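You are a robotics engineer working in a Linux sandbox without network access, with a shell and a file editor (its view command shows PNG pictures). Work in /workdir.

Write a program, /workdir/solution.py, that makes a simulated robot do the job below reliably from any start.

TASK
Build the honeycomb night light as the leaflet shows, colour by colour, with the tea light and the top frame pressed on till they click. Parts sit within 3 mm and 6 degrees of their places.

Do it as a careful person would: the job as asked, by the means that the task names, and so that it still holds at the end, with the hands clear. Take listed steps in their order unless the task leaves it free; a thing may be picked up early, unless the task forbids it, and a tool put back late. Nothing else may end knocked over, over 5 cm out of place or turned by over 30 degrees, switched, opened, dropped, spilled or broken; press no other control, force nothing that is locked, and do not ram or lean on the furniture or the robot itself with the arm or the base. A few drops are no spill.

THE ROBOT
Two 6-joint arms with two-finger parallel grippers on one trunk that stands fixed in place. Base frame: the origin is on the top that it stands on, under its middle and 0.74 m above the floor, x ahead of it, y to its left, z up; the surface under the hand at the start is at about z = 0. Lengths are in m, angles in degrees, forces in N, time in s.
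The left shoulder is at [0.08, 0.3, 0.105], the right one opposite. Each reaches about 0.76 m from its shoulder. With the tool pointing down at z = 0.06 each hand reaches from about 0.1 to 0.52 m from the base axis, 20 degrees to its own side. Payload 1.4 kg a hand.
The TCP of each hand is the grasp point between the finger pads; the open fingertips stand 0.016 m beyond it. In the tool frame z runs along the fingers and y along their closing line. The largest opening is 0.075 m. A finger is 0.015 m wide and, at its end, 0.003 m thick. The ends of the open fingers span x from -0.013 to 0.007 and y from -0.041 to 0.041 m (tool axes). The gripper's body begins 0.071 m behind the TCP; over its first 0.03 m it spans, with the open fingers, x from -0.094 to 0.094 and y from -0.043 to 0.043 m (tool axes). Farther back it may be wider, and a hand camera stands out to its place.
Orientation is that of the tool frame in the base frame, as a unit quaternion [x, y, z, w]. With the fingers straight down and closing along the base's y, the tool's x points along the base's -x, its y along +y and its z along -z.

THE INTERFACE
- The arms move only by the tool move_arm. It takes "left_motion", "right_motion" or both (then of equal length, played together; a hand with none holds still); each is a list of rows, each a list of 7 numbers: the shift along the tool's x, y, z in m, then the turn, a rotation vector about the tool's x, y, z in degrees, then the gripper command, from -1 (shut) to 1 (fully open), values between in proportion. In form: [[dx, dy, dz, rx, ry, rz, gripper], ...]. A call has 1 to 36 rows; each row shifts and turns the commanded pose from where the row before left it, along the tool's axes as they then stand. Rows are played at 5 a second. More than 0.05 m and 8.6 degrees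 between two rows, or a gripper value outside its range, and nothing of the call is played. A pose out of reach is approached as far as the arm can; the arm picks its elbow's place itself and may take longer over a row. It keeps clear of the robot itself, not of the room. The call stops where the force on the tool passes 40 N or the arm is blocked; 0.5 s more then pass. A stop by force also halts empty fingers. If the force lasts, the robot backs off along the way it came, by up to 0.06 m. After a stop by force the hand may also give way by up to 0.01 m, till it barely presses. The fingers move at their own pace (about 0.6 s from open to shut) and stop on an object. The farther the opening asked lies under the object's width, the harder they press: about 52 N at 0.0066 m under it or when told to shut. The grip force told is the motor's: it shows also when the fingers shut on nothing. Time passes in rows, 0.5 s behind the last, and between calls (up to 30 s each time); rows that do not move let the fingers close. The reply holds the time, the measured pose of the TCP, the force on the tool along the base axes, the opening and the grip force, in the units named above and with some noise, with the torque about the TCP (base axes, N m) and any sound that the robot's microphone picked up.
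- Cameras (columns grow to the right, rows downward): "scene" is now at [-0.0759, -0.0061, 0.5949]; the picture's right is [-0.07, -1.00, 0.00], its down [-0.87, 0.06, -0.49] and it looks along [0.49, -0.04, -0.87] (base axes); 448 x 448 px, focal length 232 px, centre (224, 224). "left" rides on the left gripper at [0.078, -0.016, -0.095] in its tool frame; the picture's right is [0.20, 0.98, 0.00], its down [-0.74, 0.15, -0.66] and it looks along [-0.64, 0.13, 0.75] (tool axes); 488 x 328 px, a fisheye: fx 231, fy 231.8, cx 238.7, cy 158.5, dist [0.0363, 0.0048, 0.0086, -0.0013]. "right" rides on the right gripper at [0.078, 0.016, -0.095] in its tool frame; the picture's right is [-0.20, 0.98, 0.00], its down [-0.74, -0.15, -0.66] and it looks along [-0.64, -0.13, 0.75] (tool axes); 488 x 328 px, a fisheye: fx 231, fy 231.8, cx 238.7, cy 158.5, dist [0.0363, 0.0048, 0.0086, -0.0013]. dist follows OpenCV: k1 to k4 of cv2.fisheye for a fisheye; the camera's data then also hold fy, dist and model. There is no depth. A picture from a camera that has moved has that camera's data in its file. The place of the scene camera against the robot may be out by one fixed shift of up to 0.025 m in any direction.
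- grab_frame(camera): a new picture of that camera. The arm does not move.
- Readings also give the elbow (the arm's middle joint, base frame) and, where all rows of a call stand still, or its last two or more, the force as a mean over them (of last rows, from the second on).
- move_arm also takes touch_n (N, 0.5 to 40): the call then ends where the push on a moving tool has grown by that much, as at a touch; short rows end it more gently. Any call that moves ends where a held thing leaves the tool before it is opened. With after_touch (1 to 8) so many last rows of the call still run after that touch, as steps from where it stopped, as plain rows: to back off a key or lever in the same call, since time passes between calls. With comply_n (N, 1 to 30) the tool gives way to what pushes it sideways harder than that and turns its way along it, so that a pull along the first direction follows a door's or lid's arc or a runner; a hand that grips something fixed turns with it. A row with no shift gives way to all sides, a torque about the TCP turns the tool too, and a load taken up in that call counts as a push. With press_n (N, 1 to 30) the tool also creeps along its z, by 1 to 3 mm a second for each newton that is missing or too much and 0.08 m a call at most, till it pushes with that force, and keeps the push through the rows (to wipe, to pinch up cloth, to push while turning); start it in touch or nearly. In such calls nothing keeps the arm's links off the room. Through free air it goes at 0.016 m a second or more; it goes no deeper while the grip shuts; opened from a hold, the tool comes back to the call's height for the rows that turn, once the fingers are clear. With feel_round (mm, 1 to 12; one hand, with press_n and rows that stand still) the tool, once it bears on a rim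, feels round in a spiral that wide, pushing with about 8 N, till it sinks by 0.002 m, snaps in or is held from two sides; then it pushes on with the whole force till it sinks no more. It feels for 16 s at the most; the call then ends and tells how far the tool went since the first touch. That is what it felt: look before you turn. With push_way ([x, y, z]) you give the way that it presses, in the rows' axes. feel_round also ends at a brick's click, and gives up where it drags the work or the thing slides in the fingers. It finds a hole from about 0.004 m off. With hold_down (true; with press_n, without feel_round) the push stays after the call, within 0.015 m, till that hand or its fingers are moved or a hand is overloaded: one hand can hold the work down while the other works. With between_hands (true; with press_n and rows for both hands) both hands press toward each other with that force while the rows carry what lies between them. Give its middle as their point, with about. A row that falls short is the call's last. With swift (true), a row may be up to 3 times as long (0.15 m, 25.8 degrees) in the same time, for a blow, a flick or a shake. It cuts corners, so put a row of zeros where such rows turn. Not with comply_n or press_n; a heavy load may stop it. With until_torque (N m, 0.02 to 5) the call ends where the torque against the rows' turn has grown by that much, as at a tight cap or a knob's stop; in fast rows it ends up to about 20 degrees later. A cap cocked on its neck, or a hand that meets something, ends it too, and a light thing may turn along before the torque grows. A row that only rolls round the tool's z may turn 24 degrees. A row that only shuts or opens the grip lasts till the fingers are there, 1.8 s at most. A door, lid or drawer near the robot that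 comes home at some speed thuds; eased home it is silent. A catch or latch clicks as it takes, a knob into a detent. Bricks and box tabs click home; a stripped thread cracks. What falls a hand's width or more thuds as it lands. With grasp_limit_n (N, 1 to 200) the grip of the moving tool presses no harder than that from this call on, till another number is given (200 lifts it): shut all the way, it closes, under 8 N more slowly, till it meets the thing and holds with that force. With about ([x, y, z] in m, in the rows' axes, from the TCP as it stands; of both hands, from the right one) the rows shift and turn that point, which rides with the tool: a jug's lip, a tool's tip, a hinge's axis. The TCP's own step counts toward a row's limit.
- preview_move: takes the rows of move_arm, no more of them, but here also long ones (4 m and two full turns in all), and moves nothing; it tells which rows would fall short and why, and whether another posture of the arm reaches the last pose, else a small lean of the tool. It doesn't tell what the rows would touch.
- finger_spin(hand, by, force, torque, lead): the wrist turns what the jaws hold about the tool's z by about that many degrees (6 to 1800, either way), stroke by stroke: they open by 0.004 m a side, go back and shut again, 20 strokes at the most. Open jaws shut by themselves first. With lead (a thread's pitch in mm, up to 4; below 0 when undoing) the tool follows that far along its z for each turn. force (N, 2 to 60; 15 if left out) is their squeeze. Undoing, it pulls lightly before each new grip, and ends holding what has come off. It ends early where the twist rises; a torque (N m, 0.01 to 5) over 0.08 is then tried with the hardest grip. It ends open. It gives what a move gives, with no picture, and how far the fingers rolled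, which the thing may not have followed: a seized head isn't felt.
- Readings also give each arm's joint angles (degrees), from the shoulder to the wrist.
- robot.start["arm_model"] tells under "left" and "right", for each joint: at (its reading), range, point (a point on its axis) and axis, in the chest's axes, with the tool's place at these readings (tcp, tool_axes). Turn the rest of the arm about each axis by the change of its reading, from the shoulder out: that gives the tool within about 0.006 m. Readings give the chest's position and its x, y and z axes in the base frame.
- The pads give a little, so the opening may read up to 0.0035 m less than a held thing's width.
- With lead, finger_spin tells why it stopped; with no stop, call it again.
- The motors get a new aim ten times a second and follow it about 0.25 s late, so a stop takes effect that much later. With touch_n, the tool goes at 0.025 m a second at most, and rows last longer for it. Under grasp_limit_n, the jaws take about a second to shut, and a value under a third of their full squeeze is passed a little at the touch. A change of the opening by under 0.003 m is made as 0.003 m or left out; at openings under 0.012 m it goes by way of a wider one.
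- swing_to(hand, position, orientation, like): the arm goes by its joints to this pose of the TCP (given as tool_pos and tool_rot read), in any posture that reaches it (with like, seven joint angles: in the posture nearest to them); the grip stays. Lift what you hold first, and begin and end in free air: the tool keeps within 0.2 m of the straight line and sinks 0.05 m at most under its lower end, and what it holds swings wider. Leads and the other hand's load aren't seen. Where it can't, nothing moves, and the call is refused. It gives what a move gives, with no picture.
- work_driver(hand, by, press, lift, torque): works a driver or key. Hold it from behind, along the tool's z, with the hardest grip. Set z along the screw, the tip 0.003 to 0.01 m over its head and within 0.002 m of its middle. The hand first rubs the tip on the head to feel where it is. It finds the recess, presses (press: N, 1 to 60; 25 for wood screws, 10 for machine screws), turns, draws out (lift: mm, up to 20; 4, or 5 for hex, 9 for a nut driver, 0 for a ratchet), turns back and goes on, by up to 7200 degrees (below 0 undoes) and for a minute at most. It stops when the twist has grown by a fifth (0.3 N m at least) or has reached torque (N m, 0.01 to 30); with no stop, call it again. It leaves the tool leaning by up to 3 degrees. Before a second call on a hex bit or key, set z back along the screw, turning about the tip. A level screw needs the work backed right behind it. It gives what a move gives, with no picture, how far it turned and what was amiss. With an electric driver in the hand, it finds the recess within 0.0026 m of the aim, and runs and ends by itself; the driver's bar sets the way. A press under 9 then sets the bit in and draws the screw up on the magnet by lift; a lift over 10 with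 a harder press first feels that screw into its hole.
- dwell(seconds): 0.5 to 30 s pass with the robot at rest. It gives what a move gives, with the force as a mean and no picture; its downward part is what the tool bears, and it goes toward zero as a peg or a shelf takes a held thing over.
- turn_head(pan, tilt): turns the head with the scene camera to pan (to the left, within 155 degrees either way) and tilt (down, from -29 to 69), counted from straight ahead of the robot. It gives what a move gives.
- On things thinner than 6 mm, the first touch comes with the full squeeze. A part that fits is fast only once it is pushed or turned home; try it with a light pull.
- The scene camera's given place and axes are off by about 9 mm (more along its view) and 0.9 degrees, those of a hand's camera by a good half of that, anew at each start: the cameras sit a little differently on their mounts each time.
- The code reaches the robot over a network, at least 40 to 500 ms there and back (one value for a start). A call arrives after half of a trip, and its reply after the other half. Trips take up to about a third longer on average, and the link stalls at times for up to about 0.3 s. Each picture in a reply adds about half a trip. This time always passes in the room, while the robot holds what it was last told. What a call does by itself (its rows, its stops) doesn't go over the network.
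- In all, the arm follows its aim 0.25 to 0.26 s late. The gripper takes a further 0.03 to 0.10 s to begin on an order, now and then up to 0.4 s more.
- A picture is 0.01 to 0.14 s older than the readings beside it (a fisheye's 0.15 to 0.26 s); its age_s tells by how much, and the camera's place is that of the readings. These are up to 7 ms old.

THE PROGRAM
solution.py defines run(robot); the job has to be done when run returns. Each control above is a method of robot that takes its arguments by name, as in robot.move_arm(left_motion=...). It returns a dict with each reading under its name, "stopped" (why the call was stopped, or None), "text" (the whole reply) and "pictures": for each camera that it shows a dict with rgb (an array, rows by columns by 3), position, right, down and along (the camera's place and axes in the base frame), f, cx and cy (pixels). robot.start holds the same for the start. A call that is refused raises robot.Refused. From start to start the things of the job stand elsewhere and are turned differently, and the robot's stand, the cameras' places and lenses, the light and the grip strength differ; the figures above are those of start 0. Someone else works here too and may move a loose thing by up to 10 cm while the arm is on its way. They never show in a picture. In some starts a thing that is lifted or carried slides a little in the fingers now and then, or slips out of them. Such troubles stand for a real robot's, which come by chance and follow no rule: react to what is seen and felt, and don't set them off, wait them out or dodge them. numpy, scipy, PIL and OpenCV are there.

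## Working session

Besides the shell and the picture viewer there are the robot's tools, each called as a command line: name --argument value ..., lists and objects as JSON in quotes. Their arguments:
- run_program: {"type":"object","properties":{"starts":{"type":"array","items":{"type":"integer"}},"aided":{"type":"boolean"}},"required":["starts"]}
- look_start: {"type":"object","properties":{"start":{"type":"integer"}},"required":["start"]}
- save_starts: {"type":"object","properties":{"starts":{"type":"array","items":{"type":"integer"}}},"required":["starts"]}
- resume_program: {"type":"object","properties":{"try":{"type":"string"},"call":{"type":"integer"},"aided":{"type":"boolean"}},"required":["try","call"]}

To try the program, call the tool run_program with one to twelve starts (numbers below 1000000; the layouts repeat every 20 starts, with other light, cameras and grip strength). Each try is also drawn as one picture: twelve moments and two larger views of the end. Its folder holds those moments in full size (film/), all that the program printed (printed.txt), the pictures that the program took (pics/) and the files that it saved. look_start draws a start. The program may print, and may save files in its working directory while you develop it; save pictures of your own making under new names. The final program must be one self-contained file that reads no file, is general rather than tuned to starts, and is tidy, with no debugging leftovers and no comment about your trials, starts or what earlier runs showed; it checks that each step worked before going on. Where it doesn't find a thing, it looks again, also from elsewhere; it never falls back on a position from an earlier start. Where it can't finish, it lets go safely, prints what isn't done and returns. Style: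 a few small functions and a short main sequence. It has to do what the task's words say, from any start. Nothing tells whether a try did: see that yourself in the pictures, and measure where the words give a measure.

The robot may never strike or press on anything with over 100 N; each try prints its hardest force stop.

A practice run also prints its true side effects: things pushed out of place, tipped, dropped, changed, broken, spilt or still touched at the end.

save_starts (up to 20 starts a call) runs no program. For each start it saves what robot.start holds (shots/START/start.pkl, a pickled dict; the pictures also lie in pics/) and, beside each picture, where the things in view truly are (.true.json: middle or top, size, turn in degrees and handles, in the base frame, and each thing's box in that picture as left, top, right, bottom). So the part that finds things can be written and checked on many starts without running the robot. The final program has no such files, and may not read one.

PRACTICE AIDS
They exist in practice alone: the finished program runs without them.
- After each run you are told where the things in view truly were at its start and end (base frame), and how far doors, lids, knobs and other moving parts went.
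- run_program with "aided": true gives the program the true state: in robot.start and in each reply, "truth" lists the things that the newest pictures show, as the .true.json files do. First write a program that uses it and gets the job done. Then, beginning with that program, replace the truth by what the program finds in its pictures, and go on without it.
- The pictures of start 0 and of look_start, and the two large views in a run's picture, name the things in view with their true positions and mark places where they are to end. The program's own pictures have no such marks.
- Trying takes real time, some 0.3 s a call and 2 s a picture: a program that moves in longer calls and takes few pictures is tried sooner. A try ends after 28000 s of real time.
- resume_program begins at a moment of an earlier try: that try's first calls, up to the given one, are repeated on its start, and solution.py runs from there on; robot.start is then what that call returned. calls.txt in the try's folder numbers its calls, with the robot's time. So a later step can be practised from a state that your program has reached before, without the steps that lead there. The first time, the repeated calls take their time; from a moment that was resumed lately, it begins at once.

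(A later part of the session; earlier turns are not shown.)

```bash
cd /workdir && cat src/a_geometry.py src/b_vision.py
```

```text
"""Builds the honeycomb night light: tea light, blue, green, yellow and red bars, top frame.

Lengths are in mm, angles in degrees. Poses are 4 x 4 matrices in the frame of the craft
board (z = 0 on its top), whose printed grid tells a hand camera where it truly is.
"""
import itertools
import time
from contextlib import suppress

import cv2
import numpy as np
from numpy.linalg import inv, norm
from scipy.ndimage import gaussian_filter1d
from scipy.optimize import least_squares, linear_sum_assignment
from scipy.spatial import ConvexHull
from scipy.spatial.transform import Rotation

BOARD_TOP, BOARD_THICKNESS, FAR_EDGE = 19.0, 10.0, 160.0
GRID = 20.0
PLATE_RADIUS, PLATE_TOP = 71.6, 8.0
RING_TOP = 12.0
DOWEL_CIRCLE, DOWEL_RADIUS, DOWEL_TOP = 55.0, 2.5, 63.0
BAR_HALF, BAR_RADIUS, BAR_HEIGHT = 29.5, 8.0, 10.0
LIGHT_RADIUS, LIGHT_HEIGHT, FLAME_TOP = 18.5, 19.0, 38.0
RAIL_TOP, BLOCK_TOP = 7.0, 8.0
CLEAR_HEIGHT = 90.0
LAYERS = ("blue", "green", "yellow", "red")


class Trouble(Exception):
    """A step did not work; it may be tried again."""


# ---------------------------------------------------------------- poses

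def poses(twists):
    twists = np.array(twists, float).reshape(-1, 6)
    out = np.tile(np.eye(4), (len(twists), 1, 1))
    out[:, :3, :3] = Rotation.from_rotvec(twists[:, 3:], degrees=True).as_matrix()
    out[:, :3, 3] = twists[:, :3]
    return out


def pose(x=0, y=0, z=0, rx=0, ry=0, rz=0):
    return poses([x, y, z, rx, ry, rz])[0]


def twist(m):
    return np.r_[m[:3, 3], Rotation.from_matrix(m[:3, :3]).as_rotvec(degrees=True)]


def moved(m, points):
    return np.asarray(points) @ np.swapaxes(m[..., :3, :3], -1, -2) + m[..., None, :3, 3]


def heading(m):
    return np.degrees(np.arctan2(-m[0, 1], m[1, 1]))


def apart(a, b):
    return norm(a[:2, 3] - b[:2, 3])


def at_height(m, z):
    return pose(z=z - m[2, 3]) @ m


def unit(vectors):
    return vectors / np.maximum(norm(vectors, axis=-1, keepdims=True), 1e-9)


def lattice(reach, step):
    """All offsets within +-reach, about one step apart along each axis."""
    axes = [np.linspace(-r, r, 2 * int(np.ceil(r / s)) + 1) for r, s in zip(reach, step)]
    return np.array(list(itertools.product(*axes)))


def linearise(errors, count):
    """The errors, and their slopes against small changes of count unknowns."""
    now = errors(np.zeros(count))
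    return now, np.array([errors(probe) - now for probe in 0.01 * np.eye(count)]).T / 0.01


def newton_step(errors, count):
    now, slopes = linearise(errors, count)
    return np.linalg.lstsq(slopes, -now, rcond=None)[0]


def hexagon_side(k, z=0):
    return pose(rz=60 * k) @ pose(DOWEL_CIRCLE * np.sqrt(0.75), 0, z, rz=90)


# ---------------------------------------------------------------- shapes of the parts

def circle(radius, count, start=0, sweep=360):
    angles = np.radians(start + (np.arange(count) + 0.5) * sweep / count)
    return radius * np.c_[np.cos(angles), np.sin(angles), np.zeros(count)]


class Shape:
    """Convex solids, and points on the edges that a picture shows of them."""

    def __init__(self, period=360):
        self.period, self.radius = period, 0
        self.corners, self.planes = [], []
        self.edges = np.zeros((0, 8))

    def add_solid(self, corners):
        self.radius = max(self.radius, norm(corners[:, :2], axis=1).max())
        self.corners.append(corners)
        self.planes.append(np.unique(ConvexHull(corners).equations.round(5), axis=0))

    def add_edges(self, points, tangents, wall=0, bulge=0):
        """wall: height to the twin edge; bulge: radius of the cylinder whose flank it is."""
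        extra = np.tile([wall, bulge], (len(points), 1))
        self.edges = np.vstack([self.edges, np.c_[points, unit(tangents), extra]])

    def add_rim(self, points, wall=0):
        self.add_edges(points, np.roll(points, -1, 0) - np.roll(points, 1, 0), wall)

    def add_prism(self, outline, height, corners=None):
        corners = outline if corners is None else corners
        self.add_solid(np.vstack([corners, corners + [0, 0, height]]))
        self.add_rim(outline + [0, 0, height], -height)
        self.add_rim(outline, height)

    def add_flanks(self, foot, radius, height):
        axis = foot + np.outer(np.arange(3, height - 3, 3), [0, 0, 1])
        for bulge in (radius, -radius):
            self.add_edges(axis, np.tile([0.0, 0, 1], (len(axis), 1)), bulge=bulge)

    def add_link(self, place, height, holes):
        flank = np.linspace([-BAR_HALF, -BAR_RADIUS, 0], [BAR_HALF, -BAR_RADIUS, 0], 19)[1:-1]
        half = np.vstack([flank, circle(BAR_RADIUS, 9, -90, 180) + [BAR_HALF, 0, 0]])
        self.add_prism(moved(place, np.vstack([half, -half])), height)
        for x, z in itertools.product((-DOWEL_CIRCLE / 2, DOWEL_CIRCLE / 2), holes):
            self.add_rim(moved(place, circle(DOWEL_RADIUS, 14) + [x, 0, z]))

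    def add_shape(self, other, place):
        for corners in other.corners:
            self.add_solid(moved(place, corners))
        points, tangents, extra = np.split(other.edges, [3, 6], axis=1)
        self.edges = np.vstack([self.edges, np.c_[moved(place, points), tangents @ place[:3, :3].T, extra]])

    def hides(self, eye, points):
        """Which points lie behind a solid as seen from the eye (both in the shape's frame)."""
        hidden = np.zeros(len(points), bool)
        for planes in self.planes:
            rate = (points - eye) @ planes[:, :3].T + 1e-12
            cut = -(planes[:, :3] @ eye + planes[:, 3] + 0.15) / rate
            enter = np.where(rate < 0, cut, 0).max(1)
            hidden |= enter < np.where(rate > 0, cut, 1).min(1).clip(max=1)
        return hidden


def plate_shape():
    shape = Shape(60)
    corners = circle(PLATE_RADIUS, 6)
    sides = [np.linspace(a, b, 24)[1:-1] for a, b in zip(corners, np.roll(corners, -1, 0))]
    shape.add_solid(np.vstack([corners, corners + [0, 0, PLATE_TOP]]))
    shape.add_rim(np.vstack(sides) + [0, 0, PLATE_TOP])
    for foot in circle(DOWEL_CIRCLE, 6) + [0, 0, PLATE_TOP]:
        ring = circle(DOWEL_RADIUS, 8) + foot
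        shape.add_solid(np.vstack([ring, ring + [0, 0, DOWEL_TOP - PLATE_TOP]]))
        shape.add_flanks(foot, DOWEL_RADIUS, DOWEL_TOP - PLATE_TOP)
    return shape


def bar_shape():
    shape = Shape(180)
    shape.add_link(pose(), BAR_HEIGHT, [0, BAR_HEIGHT])
    return shape


def frame_shape():
    shape = Shape(120)
    for k in range(6):
        upper = k % 2 == 0
        shape.add_link(hexagon_side(k, upper * BAR_HEIGHT / 2), BAR_HEIGHT / 2, [BAR_HEIGHT / 2] * upper)
    return shape


def light_shape():
    shape = Shape(1)
    bevel = np.array([0, 0, 0.7])
    shape.add_prism(circle(LIGHT_RADIUS, 48) + bevel, LIGHT_HEIGHT - bevel[2], circle(LIGHT_RADIUS, 16) + bevel)
    shape.add_flanks(np.zeros(3), LIGHT_RADIUS, LIGHT_HEIGHT)
    shape.add_solid(np.vstack([circle(5, 6) + [0, 0, LIGHT_HEIGHT], circle(3, 6) + [0, 0, FLAME_TOP]]))
    return shape


def finger_shape(gap):
    """The fingers in the hand's frame: origin between the tips, z up, x away from the camera."""
    shape = Shape()
    sections = [np.array([[x, y + gap / 2, z] for x in (-7.5, back) for y in (-0.3, thickness)])
                for z, back, thickness in ((-0.5, 8, 3.5), (30, 22, 10), (62, 75, 27), (90, 94, 27))]
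    for side, k in itertools.product((1, -1), range(3)):
        shape.add_solid(np.vstack(sections[k:k + 2]) * [1, side, 1])
    return shape


SHAPES = dict.fromkeys(LAYERS, bar_shape())
SHAPES.update(plate=plate_shape(), frame=frame_shape(), light=light_shape())


class Part:
    def __init__(self, kind, place, shape=None):
        self.kind, self.pose, self.shape = kind, place, shape or SHAPES[kind]


# ---------------------------------------------------------------- pictures

# hue from, hue to, saturation from, saturation to; the board counts as neutral grey
COLOURS = {"blue": (195, 240, 0.4, 1), "green": (95, 155, 0.3, 1), "yellow": (41, 80, 0.42, 1),
           "red": (-20, 16, 0.4, 1), "frame": (18, 38, 0.46, 1), "plate": (0, 360, 0, 0.55),
           "light": (0, 360, 0, 0.45)}
GAMMA = 1.8
# How freely a fit may shift and turn a part along its own axes.
RESTING = (10, 10, 0.02, 0.02, 0.02, 10)
GRIPPED = (0.05, 0.05, 0.05, 0.1, 0.1, 0.2)
LOOSE = (5, 5, 5, 2, 8, 5)
FREE = (10, 10, 10, 15, 15, 15)


def sample(image, uv, how=cv2.INTER_LINEAR):
    uv = np.clip(uv, -50, 2000).astype(np.float32)
    if uv.ndim == 2:
        return sample(image, uv[None], how)[0]
    return cv2.remap(image, uv[..., 0], uv[..., 1], how, borderMode=cv2.BORDER_REPLICATE)


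class View:
    """One picture, the camera's pose and its lens."""

    def __init__(self, picture, camera):
        self.camera = camera
        self.rgb = picture["rgb"].astype(np.float32)
        self.focal = np.array([picture["f"], picture.get("fy", picture["f"])])
        self.centre = np.array([picture["cx"], picture["cy"]])
        self.angles = np.linspace(0, 1.5, 1500)
        self.radii = np.tan(self.angles)
        if "dist" in picture:
            self.radii = self.angles * np.polyval([*picture["dist"][::-1], 1], self.angles ** 2)
        smooth = cv2.GaussianBlur(self.rgb, (0, 0), 0.9)
        value = smooth.max(2)
        board = np.median(smooth[(value < 115) & (value > 30) & (smooth.min(2) > value / 2)], 0)
        self.hsv = cv2.cvtColor(smooth / board, cv2.COLOR_RGB2HSV)
        du, dv = (cv2.Sobel(smooth, -1, *order, scale=1 / 8) for order in ((1, 0), (0, 1)))
        self.slopes = np.dstack([(du * du).sum(2), 2 * (du * dv).sum(2), (dv * dv).sum(2)])

    def project(self, points):
        p = (points - self.camera[:3, 3]) @ self.camera[:3, :3]
        off_axis = np.maximum(np.hypot(p[..., 0], p[..., 1]), 1e-9)
        radius = np.interp(np.arctan2(off_axis, p[..., 2]), self.angles, self.radii)
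        return p[..., :2] * (radius / off_axis)[..., None] * self.focal + self.centre

    def rays(self, uv):
        flat = (uv - self.centre) / self.focal
        angle = np.interp(norm(flat, axis=1), self.radii, self.angles)
        return np.c_[unit(flat) * np.sin(angle)[:, None], np.cos(angle)] @ self.camera[:3, :3].T

    def covers(self, uv):
        size = np.array(self.rgb.shape[1::-1])
        return ((uv > 3) & (uv < size - 4)).all(-1) & (norm(uv - self.centre, axis=-1) < 250)

    def outline(self, place, points, tangents):
        """Pixels of edge points, and the edges' normals there."""
        uv = self.project(moved(place, points))
        along = unit(self.project(moved(place, points + 0.1 * tangents)) - uv)
        return uv, along[..., ::-1] * [-1, 1]

    def colour_mask(self, kind):
        hue_from, hue_to, pale, strong = COLOURS[kind]
        hue, saturation, value = cv2.split(self.hsv)
        lit = value > np.maximum(0.55 * cv2.dilate(value, np.ones((5, 5))), 0.5 if pale else 1.4)
        return (((hue - hue_from) % 360 <= hue_to - hue_from) & (saturation >= pale)
                & (saturation <= strong) & lit).astype(np.float32)

    def uncovered(self, parts):
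        """Mask of the pixels that none of these parts covers."""
        mask = np.ones(self.rgb.shape[:2], np.uint8)
        for part in parts:
            for corners in part.shape.corners:
                uv = self.project(moved(part.pose, corners)).round().astype(np.int32)
                cv2.fillConvexPoly(mask, cv2.convexHull(uv), 0)
        return mask

    def visible_edges(self, part, blockers):
        eye = moved(inv(part.pose), self.camera[:3, 3])[0]
        points, tangents, wall, bulge = np.split(part.shape.edges, [3, 6, 7], axis=1)
        points = points + bulge * unit(np.cross(tangents, eye - points))
        uv, normals = self.outline(part.pose, points, tangents)
        twins = points + wall * [0, 0, 1]
        spacing = abs(((self.project(moved(part.pose, twins)) - uv) * normals).sum(1))
        keep = self.covers(uv) & ((spacing > 2.5) | (wall[:, 0] == 0) | part.shape.hides(eye, twins))
        for other in {part, *blockers}:
            change = inv(other.pose) @ part.pose
            keep[keep] = ~other.shape.hides(moved(change, eye)[0], moved(change, points[keep]))
        return points[keep], tangents[keep]

    def crossings(self, uv, normals, window, lines):
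        """Offset along each normal to the best colour step (or light line), and its weight."""
        steps = np.arange(-window - 4, window + 4.1, 0.5)
        across = uv[:, None] + steps[:, None] * normals[:, None]
        along = normals[:, None, ::-1] * [1, -1]
        shifts = range(-3, 4) if lines else (-0.7, 0, 0.7)
        profile = np.mean([sample(self.rgb, across + s * along, cv2.INTER_CUBIC) for s in shifts], 0)
        if lines:
            answer = -2 * gaussian_filter1d(profile.mean(2), 2.2, 1, order=2, truncate=6)
        else:
            level = profile.clip(1).mean(1, keepdims=True)
            linear = level * (profile.clip(1) / level) ** GAMMA / GAMMA
            answer = norm(gaussian_filter1d(linear, 1.4, 1, order=1), axis=2) / 5 - 0.3
        best = np.where(abs(steps) <= window, answer, -np.inf).argmax(1)
        before, top, after = (answer[np.arange(len(uv)), best + k] for k in (-1, 0, 1))
        fine = np.clip((after - before) / np.maximum(2 * top - before - after, 1e-9), -1, 1) / 4
        return steps[best] + fine, np.clip(top, 0, 1) * (top >= np.maximum(before, after))

    def snap(self, place, points, tangents, spread, lines=False, prior=None):
        """Pulls edge points onto the picture. Gives the pose and which points agree with it."""
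        prior = place if prior is None else prior
        probes = poses(np.vstack([np.zeros(6), 0.01 * np.eye(6)]))
        for window in (3, 2, 1.5, 1.5):
            uv, normals = self.outline(place, points, tangents)
            offset, weight = self.crossings(uv, normals, window, lines)
            for _ in range(3):
                miss = ((self.project(moved(place @ probes, points)) - uv) * normals).sum(2) - offset
                slope = (miss[1:] - miss[0]) / 0.01
                trust = weight * (window / 3 / ((window / 3) ** 2 + miss[0] ** 2)) ** 2
                pull = slope @ (trust * miss[0]) + twist(inv(prior) @ place) / np.square(spread)
                stiffness = (slope * trust) @ slope.T + np.diag(1 / np.square(spread))
                place = place @ pose(*-np.linalg.solve(stiffness, pull))
        return place, (weight > 0.1) & (abs(miss[0]) < 0.7)

    def best_of(self, places, points, tangents):
        """The pose that lays the edge points on the strongest colour steps."""
        pick = slice(None, None, len(points) // 100 + 1)
        scores = []
        for batch in np.array_split(places, len(places) // 1000 + 1):
            uv, n = self.outline(batch, points[pick], tangents[pick])
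            square = (sample(self.slopes, uv) * (n[..., [0, 0, 1]] * n[..., [0, 1, 1]])).sum(2)
            scores.append((np.tanh(np.sqrt(square.clip(0)) / 25) * self.covers(uv)).sum(1))
        return places[np.concatenate(scores).argmax()]

    def fit(self, part, blockers, spread, reach=None):
        """Measures a part near its pose. Gives the pose and the share of edges that agree."""
        trial = Part(part.kind, part.pose, part.shape)
        blockers = [other for other in blockers if other is not part]
        edges = self.visible_edges(trial, blockers)
        if reach is not None and len(edges[0]) >= 20:
            size = norm(edges[0], axis=1).max()
            steps = [1.5] * 3 + [np.degrees(2 / size)] * 3
            trial.pose = self.best_of(part.pose @ poses(lattice(reach, steps)), *edges)
            edges = self.visible_edges(trial, blockers)
        if len(edges[0]) < 20:
            return part.pose, 0.0
        place, agree = self.snap(trial.pose, *edges, spread, prior=part.pose)
        return place, agree.mean()


def bare_board(view, blockers):
    """Mask of the dark, even pixels that no finger or part is known to cover."""
    value = cv2.GaussianBlur(view.rgb.max(2), (0, 0), 1.5)
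    even = cv2.morphologyEx(value, cv2.MORPH_GRADIENT, np.ones((7, 7))) < 16
    return (even & (view.hsv[..., 2] < 1.5) & (view.hsv[..., 1] < 0.3)) * view.uncovered(blockers)


def search_grid(view, mask, reach):
    """Tries heights and turns of the camera till the light lines repeat at the grid's pitch."""
    grey = view.rgb.mean(2)
    lines = (cv2.GaussianBlur(grey, (0, 0), 1) - cv2.GaussianBlur(grey, (0, 0), 2.2)) * mask
    v, u = np.unravel_index(np.argsort(-lines, axis=None)[:mask.sum() // 16:2], lines.shape)
    rays = view.rays(np.c_[u, v])
    rays = rays[rays[:, 2] < -0.45].astype(np.float32)
    best = (0, view.camera)
    for turn in poses(lattice([0, 0, 0, *reach[1:]], [1, 1, 1, 1.2, 1.2, 1.5])):
        turned = rays @ turn[:3, :3].T.astype(np.float32)
        heights = view.camera[2, 3] + lattice(reach[:1], [4])
        phase = (2 * np.pi / GRID * heights[..., None]).astype(np.float32) * turned[:, :2] / turned[:, 2:]
        waves = np.cos(phase).sum(1) + 1j * np.sin(phase).sum(1)
        k = abs(waves).prod(1).argmax()
        if abs(waves[k]).prod() > best[0]:
            shift = np.angle(waves[k]) / (2 * np.pi) * GRID - view.camera[:2, 3]
            camera = turn @ view.camera
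            camera[:3, 3] = [*view.camera[:2, 3] + shift - GRID * np.round(shift / GRID), *heights[k]]
            best = (abs(waves[k]).prod(), camera)
    view.camera = best[1]


def snap_grid(view, mask):
    """Refines the camera's pose on the grid lines and tells whether they agree with it."""
    origin = pose(*GRID * np.round(view.camera[:2, 3] / GRID))
    line = lattice([12 * GRID, 12 * GRID, 0], [GRID, 5, 1]) + [0, 2.5, 0]
    points = np.vstack([line, line[:, [1, 0, 2]]])
    tangents = np.repeat([[0.0, 1, 0], [1, 0, 0]], len(line), axis=0)
    uv = view.project(moved(origin, points))
    keep = view.covers(uv) & (sample(mask, uv, cv2.INTER_NEAREST) > 0)
    keep &= norm(points, axis=1) < min(12 * GRID, 2 * view.camera[2, 3])
    if keep.sum() < 60:
        return False
    place, agree = view.snap(origin, points[keep], tangents[keep], [10, 10, 10, 3, 3, 3], lines=True)
    view.camera = origin @ inv(place) @ view.camera
    return agree.mean() > 0.6


def locate_camera(view, blockers, first):
    mask = bare_board(view, blockers)
    guess = view.camera
    for reach in [(20, 9, 9, 20)] if first else [(0, 0, 0, 0), (4, 1.2, 1.2, 1.5), (12, 4, 4, 4)]:
        search_grid(view, mask, reach)
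        if snap_grid(view, mask) and (not first or snap_grid(view, mask)):
            return True
        view.camera = guess
    return False


def footprint(shape, turn, cell):
    """A filter that gives 1 where a mask shows just the shape from above, with a clear margin."""
    half = int(shape.radius / cell) + 8
    inside = np.zeros((2 * half + 1,) * 2, np.uint8)
    for corners in shape.corners:
        uv = (moved(pose(rz=turn), corners)[:, 1::-1] / cell + half).round().astype(np.int32)
        cv2.fillConvexPoly(inside, cv2.convexHull(uv), 1)
    margin = cv2.dilate(inside, np.ones((11, 11))) - cv2.dilate(inside, np.ones((5, 5)))
    return (inside / inside.sum() - 1.5 * margin / margin.sum()).astype(np.float32)


def flames(view, above):
    """Scores places by how well they show an orange dot on a pale disc."""
    hue, saturation, _ = cv2.split(view.hsv)
    ring = (abs(np.hypot(*np.mgrid[-7:8, -7:8]) - 6) < 1).astype(np.uint8)
    dot = cv2.blur(sample(saturation * np.cos(np.radians(hue - 30)) ** 3, above(27)), (3, 3))
    disc = cv2.filter2D(sample(view.colour_mask("light"), above(LIGHT_HEIGHT)), -1, ring / ring.sum())
    return 5 * (dot - cv2.dilate(sample(saturation, above(27)), ring)) * (disc > 0.6)


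def spot(view, kind, around, reach, built=()):
    """Scores and rough poses of things with this kind's colour and outline, the best first."""
    def above(z):
        return view.project(np.dstack([x, y, np.full_like(x, z)]))

    shape, cell = SHAPES[kind], 2.0
    x, y = np.mgrid[-reach[0]:reach[0]:cell, -reach[1]:reach[1]:cell] + around[:2, 3, None, None]
    foot = 0 if kind in ("plate", "light") else RAIL_TOP
    uv, turns = above(foot + 8), np.arange(-shape.period / 2, shape.period / 2, 6)
    free = sample(view.uncovered(built), uv)
    mask = sample(view.colour_mask(kind), uv) * free
    scores = np.array([cv2.filter2D(mask, -1, footprint(shape, turn, cell),
                                    borderType=cv2.BORDER_REPLICATE) for turn in turns])
    if kind == "light":
        scores = scores.clip(0) / 2 + flames(view, above) * free
    scores *= view.covers(uv)
    found = []
    while scores.max() > 0.25 and len(found) < 5:
        k, i, j = np.unravel_index(scores.argmax(), scores.shape)
        found.append((scores.max(), Part(kind, pose(x[i, j], y[i, j], foot, rz=turns[k]))))
        scores[:, np.hypot(x - x[i, j], y - y[i, j]) < 1.3 * shape.radius] = 0
    return found


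def postures(kind, fallen):
    """Heights and tilts at which a part may lie: as it was laid out, or after a fall."""
    feet = {"plate": [0], "light": [0], "frame": [BLOCK_TOP, 0]}.get(kind, [RAIL_TOP, 0])
    pitches = rolls = [0]
    if fallen:
        feet, pitches = (-9, 3, 15), np.degrees(np.array([-8, 0, 8]) / SHAPES[kind].radius)
        rolls = (-30, 0, 30, 90) if kind in LAYERS else pitches
    for foot, turn, pitch, roll in itertools.product(feet, (0, 60) if kind == "frame" else [0], pitches, rolls):
        yield foot, pose(rz=turn) @ pose(ry=pitch) @ pose(rx=roll)


def measure(view, part, blockers, fallen=False):
    """Fits a roughly known part in each way it may lie. Gives the pose that explains most edges."""
    eye, half, results = view.camera[:3, 3], (LIGHT_HEIGHT if part.kind == "light" else BAR_HEIGHT) / 2, []
    middle = part.pose @ pose(z=half)
    for foot, tilt in postures(part.kind, fallen):
        along = (middle[:3, 3] - eye) * (foot + half - middle[2, 3]) / (middle[2, 3] - eye[2])
        trial = Part(part.kind, pose(*along) @ middle @ tilt @ pose(z=-half))
        up = abs(tilt[2, :3].round())
        reach = np.r_[9 * (1 - up), min(8, part.shape.period - 1) * up]
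        trial.pose, share = view.fit(trial, blockers, FREE if fallen else RESTING, reach)
        if fallen:
            trial.pose, share = view.fit(trial, blockers, FREE)
        pixels = view.project(moved(trial.pose, view.visible_edges(trial, blockers)[0]))
        results.append((share ** 2 * len(np.unique(pixels // 3, axis=0)), trial.pose, share))
    D("measure", part.kind, twist(max(results, key=lambda r: r[0])[1]), sorted((int(r[0]), int(100 * r[2])) for r in results)[::-1][:4])
    return max(results, key=lambda result: result[0])[1:]


def fingertips(view, gap):
    """Pixels of the two dark fingertips before a light background; the view is in the hand's frame."""
    zoom, found = 4, []
    for side in (1, -1):
        corner = view.project(np.array([0, side * gap / 2, 0])).astype(int) - 38
        window = view.rgb[corner[1]:corner[1] + 86, corner[0]:corner[0] + 76].mean(2)
        window = cv2.resize(cv2.GaussianBlur(window, (0, 0), 0.7), None, fx=zoom, fy=zoom)
        dark = (window < np.percentile(window, 2) + 40).astype(np.uint8)
        labels = cv2.connectedComponents(dark)[1]
        v, u = np.nonzero(labels == labels[-1, window[-1].argmin()])
        tip = v < v.min() + 4 * zoom
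        if v.min() == 0 or np.ptp(u[tip]) > 14 * zoom:
            return None
        found.append(corner + (np.array([u[tip].mean(), v[tip].mean()]) + 0.5) / zoom - 0.5)
    return np.array(found)
```

```bash
cd /workdir && cat src/c_arm.py
```

```text
# ---------------------------------------------------------------- arms

TCP = pose(z=16, ry=180)
# Joint limits for planning; the elbow stays bent, as a stretched arm cannot be steered finely.
LOWEST = np.array([-144, -84, 38, -84, 6, -114])
HIGHEST = np.array([169, 114, 171, 84, 174, 114])
FRICTION = np.array([0.48, 1.27, 1.0, 0.95, 0.78, 0.85])
SAG = np.array([0, 0.1, 0.35, 0, 0, 0])
STIFFNESS = np.array([80, 80, 80, 20, 20, 20])
SHOULDER = np.eye(6)[1]
# How far off may be: the board's pose, the six joint readings, the camera's pose on the hand.
DOUBT = np.array([20, 20, 1.5, 0.1, 0.1, 5] + [3] * 6 + [2, 2, 2, 0.8, 0.8, 0.8])


def forward(side, q):
    return (pose(60, 300 * side, 105, rz=-side * q[0]) @ pose(20, ry=q[1]) @ pose(z=264, ry=q[2] - 90)
            @ pose(245, 0, 60, ry=q[3] - 90) @ pose(z=-74, rx=side * (q[4] - 90))
            @ pose(rz=side * q[5]) @ pose(-44, 0, -182.3))


def inverse(side, hand):
    wrist = (hand @ [44, 0, 182.3, 1])[:3] - [60, 300 * side, 105]
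    swing = np.degrees(np.arctan2(wrist[1], wrist[0]))
    turn = Rotation.from_matrix((pose(rz=-swing) @ hand)[:3, :3])
    pitch, roll, spin = turn.as_euler("YXZ", degrees=True)
    out = np.hypot(*wrist[:2]) - 20 + 74 * np.sin(np.radians(pitch))
    up = wrist[2] + 74 * np.cos(np.radians(pitch))
    upper, fore = 264, np.hypot(245, 60)
    bend = np.arccos(np.clip((out ** 2 + up ** 2 - upper ** 2 - fore ** 2) / (2 * upper * fore), -1, 1))
    shoulder = np.degrees(np.arctan2(out, up) - np.arctan2(fore * np.sin(bend), upper + fore * np.cos(bend)))
    elbow = np.degrees(bend + np.arctan2(60, 245))
    return np.array([-side * swing, shoulder, elbow, pitch + 180 - shoulder - elbow, 90 + side * roll, side * spin])


def reach(q, point=(0, 0, 0)):
    """How far a point of the hand is from the arm's upright axis."""
    return norm(moved(forward(1, q), point)[0, :2] - [60, 300])


def load(q):
    """How much the shoulder bends (degrees) and its friction grows (share) with the reach."""
    return SHOULDER * (reach(q) / 330 - 1)


def friction(q):
    return FRICTION * (1 + load(q))


def leeway(q):
    """Degrees left before a joint is at its end or the camera meets the arm's foot."""
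    return min((q - LOWEST).min(), (HIGHEST - q).min(), reach(q, (-78, 0, 111)) - 97)


def camera_pose(picture):
    axes = Rotation.from_matrix(np.array([picture[k] for k in ("right", "down", "along")]).T)
    return pose(*1000 * np.array(picture["position"]), *axes.as_rotvec(degrees=True))


class Arm:
    """One arm, with what its camera has taught about the errors of its readings."""

    def __init__(self, robot, name):
        self.robot, self.name, self.side = robot, name, 1 if name == "left" else -1
        self.board, self.cell = pose(z=BOARD_TOP), pose()
        self.errors, self.knowledge, self.slack = np.zeros(18), np.diag(DOUBT ** -2), np.zeros(6)
        self.kick = 1.3 * FRICTION
        self.opening, self.clicked = 75.0, False
        self.held, self.grip, self.source = None, pose(), pose()
        self.read(robot.start)
        self.command = forward(self.side, self.q)
        self.mount = inv(self.command) @ camera_pose(robot.start["pictures"][name])

    def read(self, reply):
        q = np.delete(reply[self.name + "_joint angles"], 2)
        tcp = 1000 * np.array(reply[self.name + "_tool_pos"])
        self.q = q + newton_step(lambda dq: np.r_[(forward(self.side, q + dq) @ TCP)[:3, 3] - tcp, 2 * dq], 6)
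        self.gap = 1000 * reply[self.name + "_finger_gap"]
        self.clicked |= any(sound in str(reply.get("heard")) for sound in ("snap", "click"))
        self.reply = reply

    def hand_at(self, q, change=0):
        board, offsets, mount = np.split(self.errors + change, 3)
        true = q + offsets + self.slack + load(q)
        return inv(self.board @ pose(*board) @ self.cell) @ forward(self.side, true) @ pose(*mount)

    def joints(self, hand):
        board, offsets, mount = np.split(self.errors, 3)
        q = inverse(self.side, self.board @ pose(*board) @ self.cell @ hand @ inv(pose(*mount))) - offsets - self.slack
        return q - load(q)

    @property
    def hand(self):
        return self.hand_at(self.q)

    @property
    def fingers(self):
        return Part("fingers", self.hand, finger_shape(self.gap))

    def outward(self, place):
        """The upright pose at a place that faces away from the shoulder."""
        x, y = place[:2, 3] - (inv(self.board) @ [60, 300 * self.side, 0, 1])[:2]
        return pose(*place[:3, 3], rz=np.degrees(np.arctan2(y, x)))

    def nearest_joints(self, hand):
        """Joints for the pose, with the fingers leaning out or in as far as the reach needs."""
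        pivot = self.outward(hand)
        for lean in sorted(range(-40, 60), key=abs):
            q = self.joints(pivot @ pose(ry=-lean) @ inv(pivot) @ hand)
            q[5] = np.clip(q[5], LOWEST[5], HIGHEST[5])
            if leeway(q) >= 0:
                return q
        raise Trouble(f"the {self.name} arm cannot reach that far")

    def play(self, path):
        """Commands one set of joint angles a row, with more rows where a step is too long."""
        rows, last = [], inverse(self.side, self.command) + SAG
        for start, end in zip([last, *path], path):
            step = twist(inv(forward(self.side, start)) @ forward(self.side, end))
            for q in np.linspace(start, end, int(max(norm(step[:3]) / 44, norm(step[3:]) / 7.5)) + 2)[1:]:
                aim = forward(self.side, np.clip(q, LOWEST - 3, HIGHEST + 3) - SAG)
                row = twist(inv(self.command @ TCP) @ aim @ TCP) / [1000, 1000, 1000, 1, 1, 1]
                rows.append([*row.tolist(), float(self.opening / 37.5 - 1)])
                self.command = aim
        for first in range(0, len(rows), 36):
            self.read(self.robot.move_arm(**{self.name + "_motion": rows[first:first + 36]}))
            if self.reply["stopped"] or "out of reach" in self.reply["text"]:
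                self.command = forward(self.side, self.q)
                raise Trouble(f"the {self.name} arm stopped: {self.reply['stopped'] or 'out of reach'}")

    def go(self, *hands, pace=25):
        """Moves in straight lines, each joint's command leading by what its friction holds back."""
        path = [self.q]
        for hand in hands:
            start, end = path[-1], self.nearest_joints(hand)
            a, b = self.hand_at(start), self.hand_at(end)
            turn = max(norm(twist(inv(a) @ b)[3:]), abs(end - start).max())
            for t in np.linspace(0, 1, int(max(norm(b[:3, 3] - a[:3, 3]) / pace, turn / 5)) + 2)[1:]:
                between = self.hand_at(start + t * (end - start))
                between[:3, 3] = a[:3, 3] + t * (b[:3, 3] - a[:3, 3])
                path.append(self.nearest_joints(between))
        path[-1:] = (path[-2] + 2 * path[-1]) / 3, path[-1], path[-1]
        lead, rows = np.zeros(6), []
        for before, q in zip(path, path[1:]):
            lead = np.clip(lead + 5 * (q - before), -friction(q), friction(q))
            rows.append(q + lead)
        self.play(rows + path[-1:])

    def nudge(self, upper_arm, wrist):
        """Shifts the stuck wrist joints by a fraction of a degree with one short pulse."""
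        before, change = np.r_[upper_arm, self.q[3:]], np.r_[0, 0, 0, np.clip(wrist, -1, 1)]
        self.play([before + np.sign(change) * self.kick + 1.8 * change, before + change])
        short = np.sign(change) * (change - (self.q - before))
        self.kick = np.clip(self.kick + 0.8 * np.clip(short, -0.3, 0.3), 0.7 * FRICTION, 2.2 * FRICTION)

    def dipped(self, q, height):
        """The joints after the shoulder alone has taken the hand to that height."""
        return q + SHOULDER * newton_step(lambda turn: self.hand_at(q + SHOULDER * turn)[2:3, 3] - height, 1)

    def dip(self, height):
        """Lowers the hand by the shoulder alone; the other joints stay stuck where they are."""
        for extra in (0.1, 0.4, 0.9):
            if self.hand[2, 3] < height + 1.5:
                break
            start, turn = self.q, (self.dipped(self.q, height) - self.q)[1]
            leads = friction(start)[1] + np.linspace(-0.2, turn + extra, int(3 * turn) + 2)
            self.play([start + SHOULDER * lead for lead in (*leads, leads[-1], turn)])

    def hover(self, goal, height):
        """Goes to where a dip from this height brings the gripped part to the goal."""
        hand = goal @ self.grip
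        self.go(self.hand_at(self.dipped(self.nearest_joints(hand), hand[2, 3] + height)), pace=10)

    def miss(self, goal, lever, wrist=(0, 0, 0)):
        """How far off the goal a dip would bring the gripped part: along, across, and at the lever."""
        landing = self.hand_at(self.dipped(self.q + np.r_[0, 0, 0, wrist], (goal @ self.grip)[2, 3]))
        return twist(inv(goal) @ landing @ inv(self.grip))[[0, 1, 5]] * [1, 1, np.radians(lever)]

    def offset(self, goal, lever):
        along, across, turn = abs(self.miss(goal, lever))
        return np.hypot(along, across + turn)

    def steer(self, goal, lever, tolerance):
        """Nudges the wrist till a dip would bring the part to the goal."""
        upper_arm = self.q[:3]
        for _ in range(9):
            if not tolerance < self.offset(goal, lever) < 10:
                break
            change = newton_step(lambda wrist: np.r_[self.miss(goal, lever, wrist), 0.1 * wrist], 3)
            effect = abs(change) * [4.5, 3.2, 1.3]
            self.nudge(upper_arm, change * (effect >= min(effect.max(), 0.6 * tolerance)))
        D("    steer", _, self.miss(goal, lever))

    def push(self, start, force):
        """Winds the soft joints up from a pose in touch, so that the hand pushes straight down."""
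        levers = np.array([(self.hand_at(start) - self.hand_at(start + probe))[2, 3] for probe in np.eye(6)])
        self.play([start + np.degrees(force * np.degrees(levers / 1000) / STIFFNESS)])

    def open_to(self, opening):
        self.opening = min(opening, 75)
        self.play([self.q] * 2)

    def parking(self, turn=0):
        return inv(self.board) @ pose(340, 520 * self.side, 150, rz=self.side * (40 + turn)) @ pose(ry=-25)

    def park(self):
        """Rises and leaves the board. A swing to the same pose then pins down the commanded pose."""
        if apart(self.hand, self.parking()) < 50:
            return
        self.go(at_height(self.hand, max(self.hand[2, 3], CLEAR_HEIGHT + 10)), self.parking(), pace=38)
        tcp = self.command @ TCP
        with suppress(self.robot.Refused):
            self.read(self.robot.swing_to(hand=self.name, position=(tcp[:3, 3] / 1000).tolist(),
                                          orientation=Rotation.from_matrix(tcp[:3, :3]).as_quat().tolist(),
                                          like=self.reply[self.name + "_joint angles"]))

    def picture(self):
        time.sleep(0.3)
        return self.robot.grab_frame(camera=self.name)["pictures"][self.name]

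    def look(self):
        """Takes a picture and corrects the hand's pose by the grid in it."""
        view = View(self.picture(), self.hand @ self.mount)
        view.sure = locate_camera(view, [self.fingers], first=not self.errors.any())
        if view.sure:
            self.learn(view.camera @ inv(self.mount))
        return view

    def learn(self, hand):
        """Updates the lasting errors by least squares; the rest is put down to slack in the joints."""
        self.slack = np.zeros(6)
        scatter = [1, 1, 1, 0.25, 0.25, 0.25]
        miss, slopes = linearise(lambda change: twist(inv(self.hand_at(self.q, change)) @ hand) / scatter, 18)
        self.knowledge = self.knowledge + slopes.T @ slopes
        self.errors = self.errors - np.linalg.solve(self.knowledge, slopes.T @ miss)
        self.slack = self.joints(hand) - self.q

    def find_fingertips(self):
        """Corrects the camera's place on the hand by where it sees the fingertips."""
        for turn in (0, -20, 20, 40):
            self.go(self.parking(turn), pace=38)
            view = View(self.picture(), self.mount)
            seen = fingertips(view, self.gap)
            if seen is not None:
                tips = np.array([[-5, side * (self.gap / 2 + 1), 1] for side in (1, -1)])
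                result = least_squares(lambda x: (view.project(tips - x) - seen).ravel(), np.zeros(3))
                D("tips", self.name, result.x, norm(result.fun))
                if norm(result.fun) < 4 and norm(result.x) < 25:
                    self.mount = pose(*result.x) @ self.mount
                    return
        raise Trouble(f"the {self.name} camera does not show its fingertips")
```

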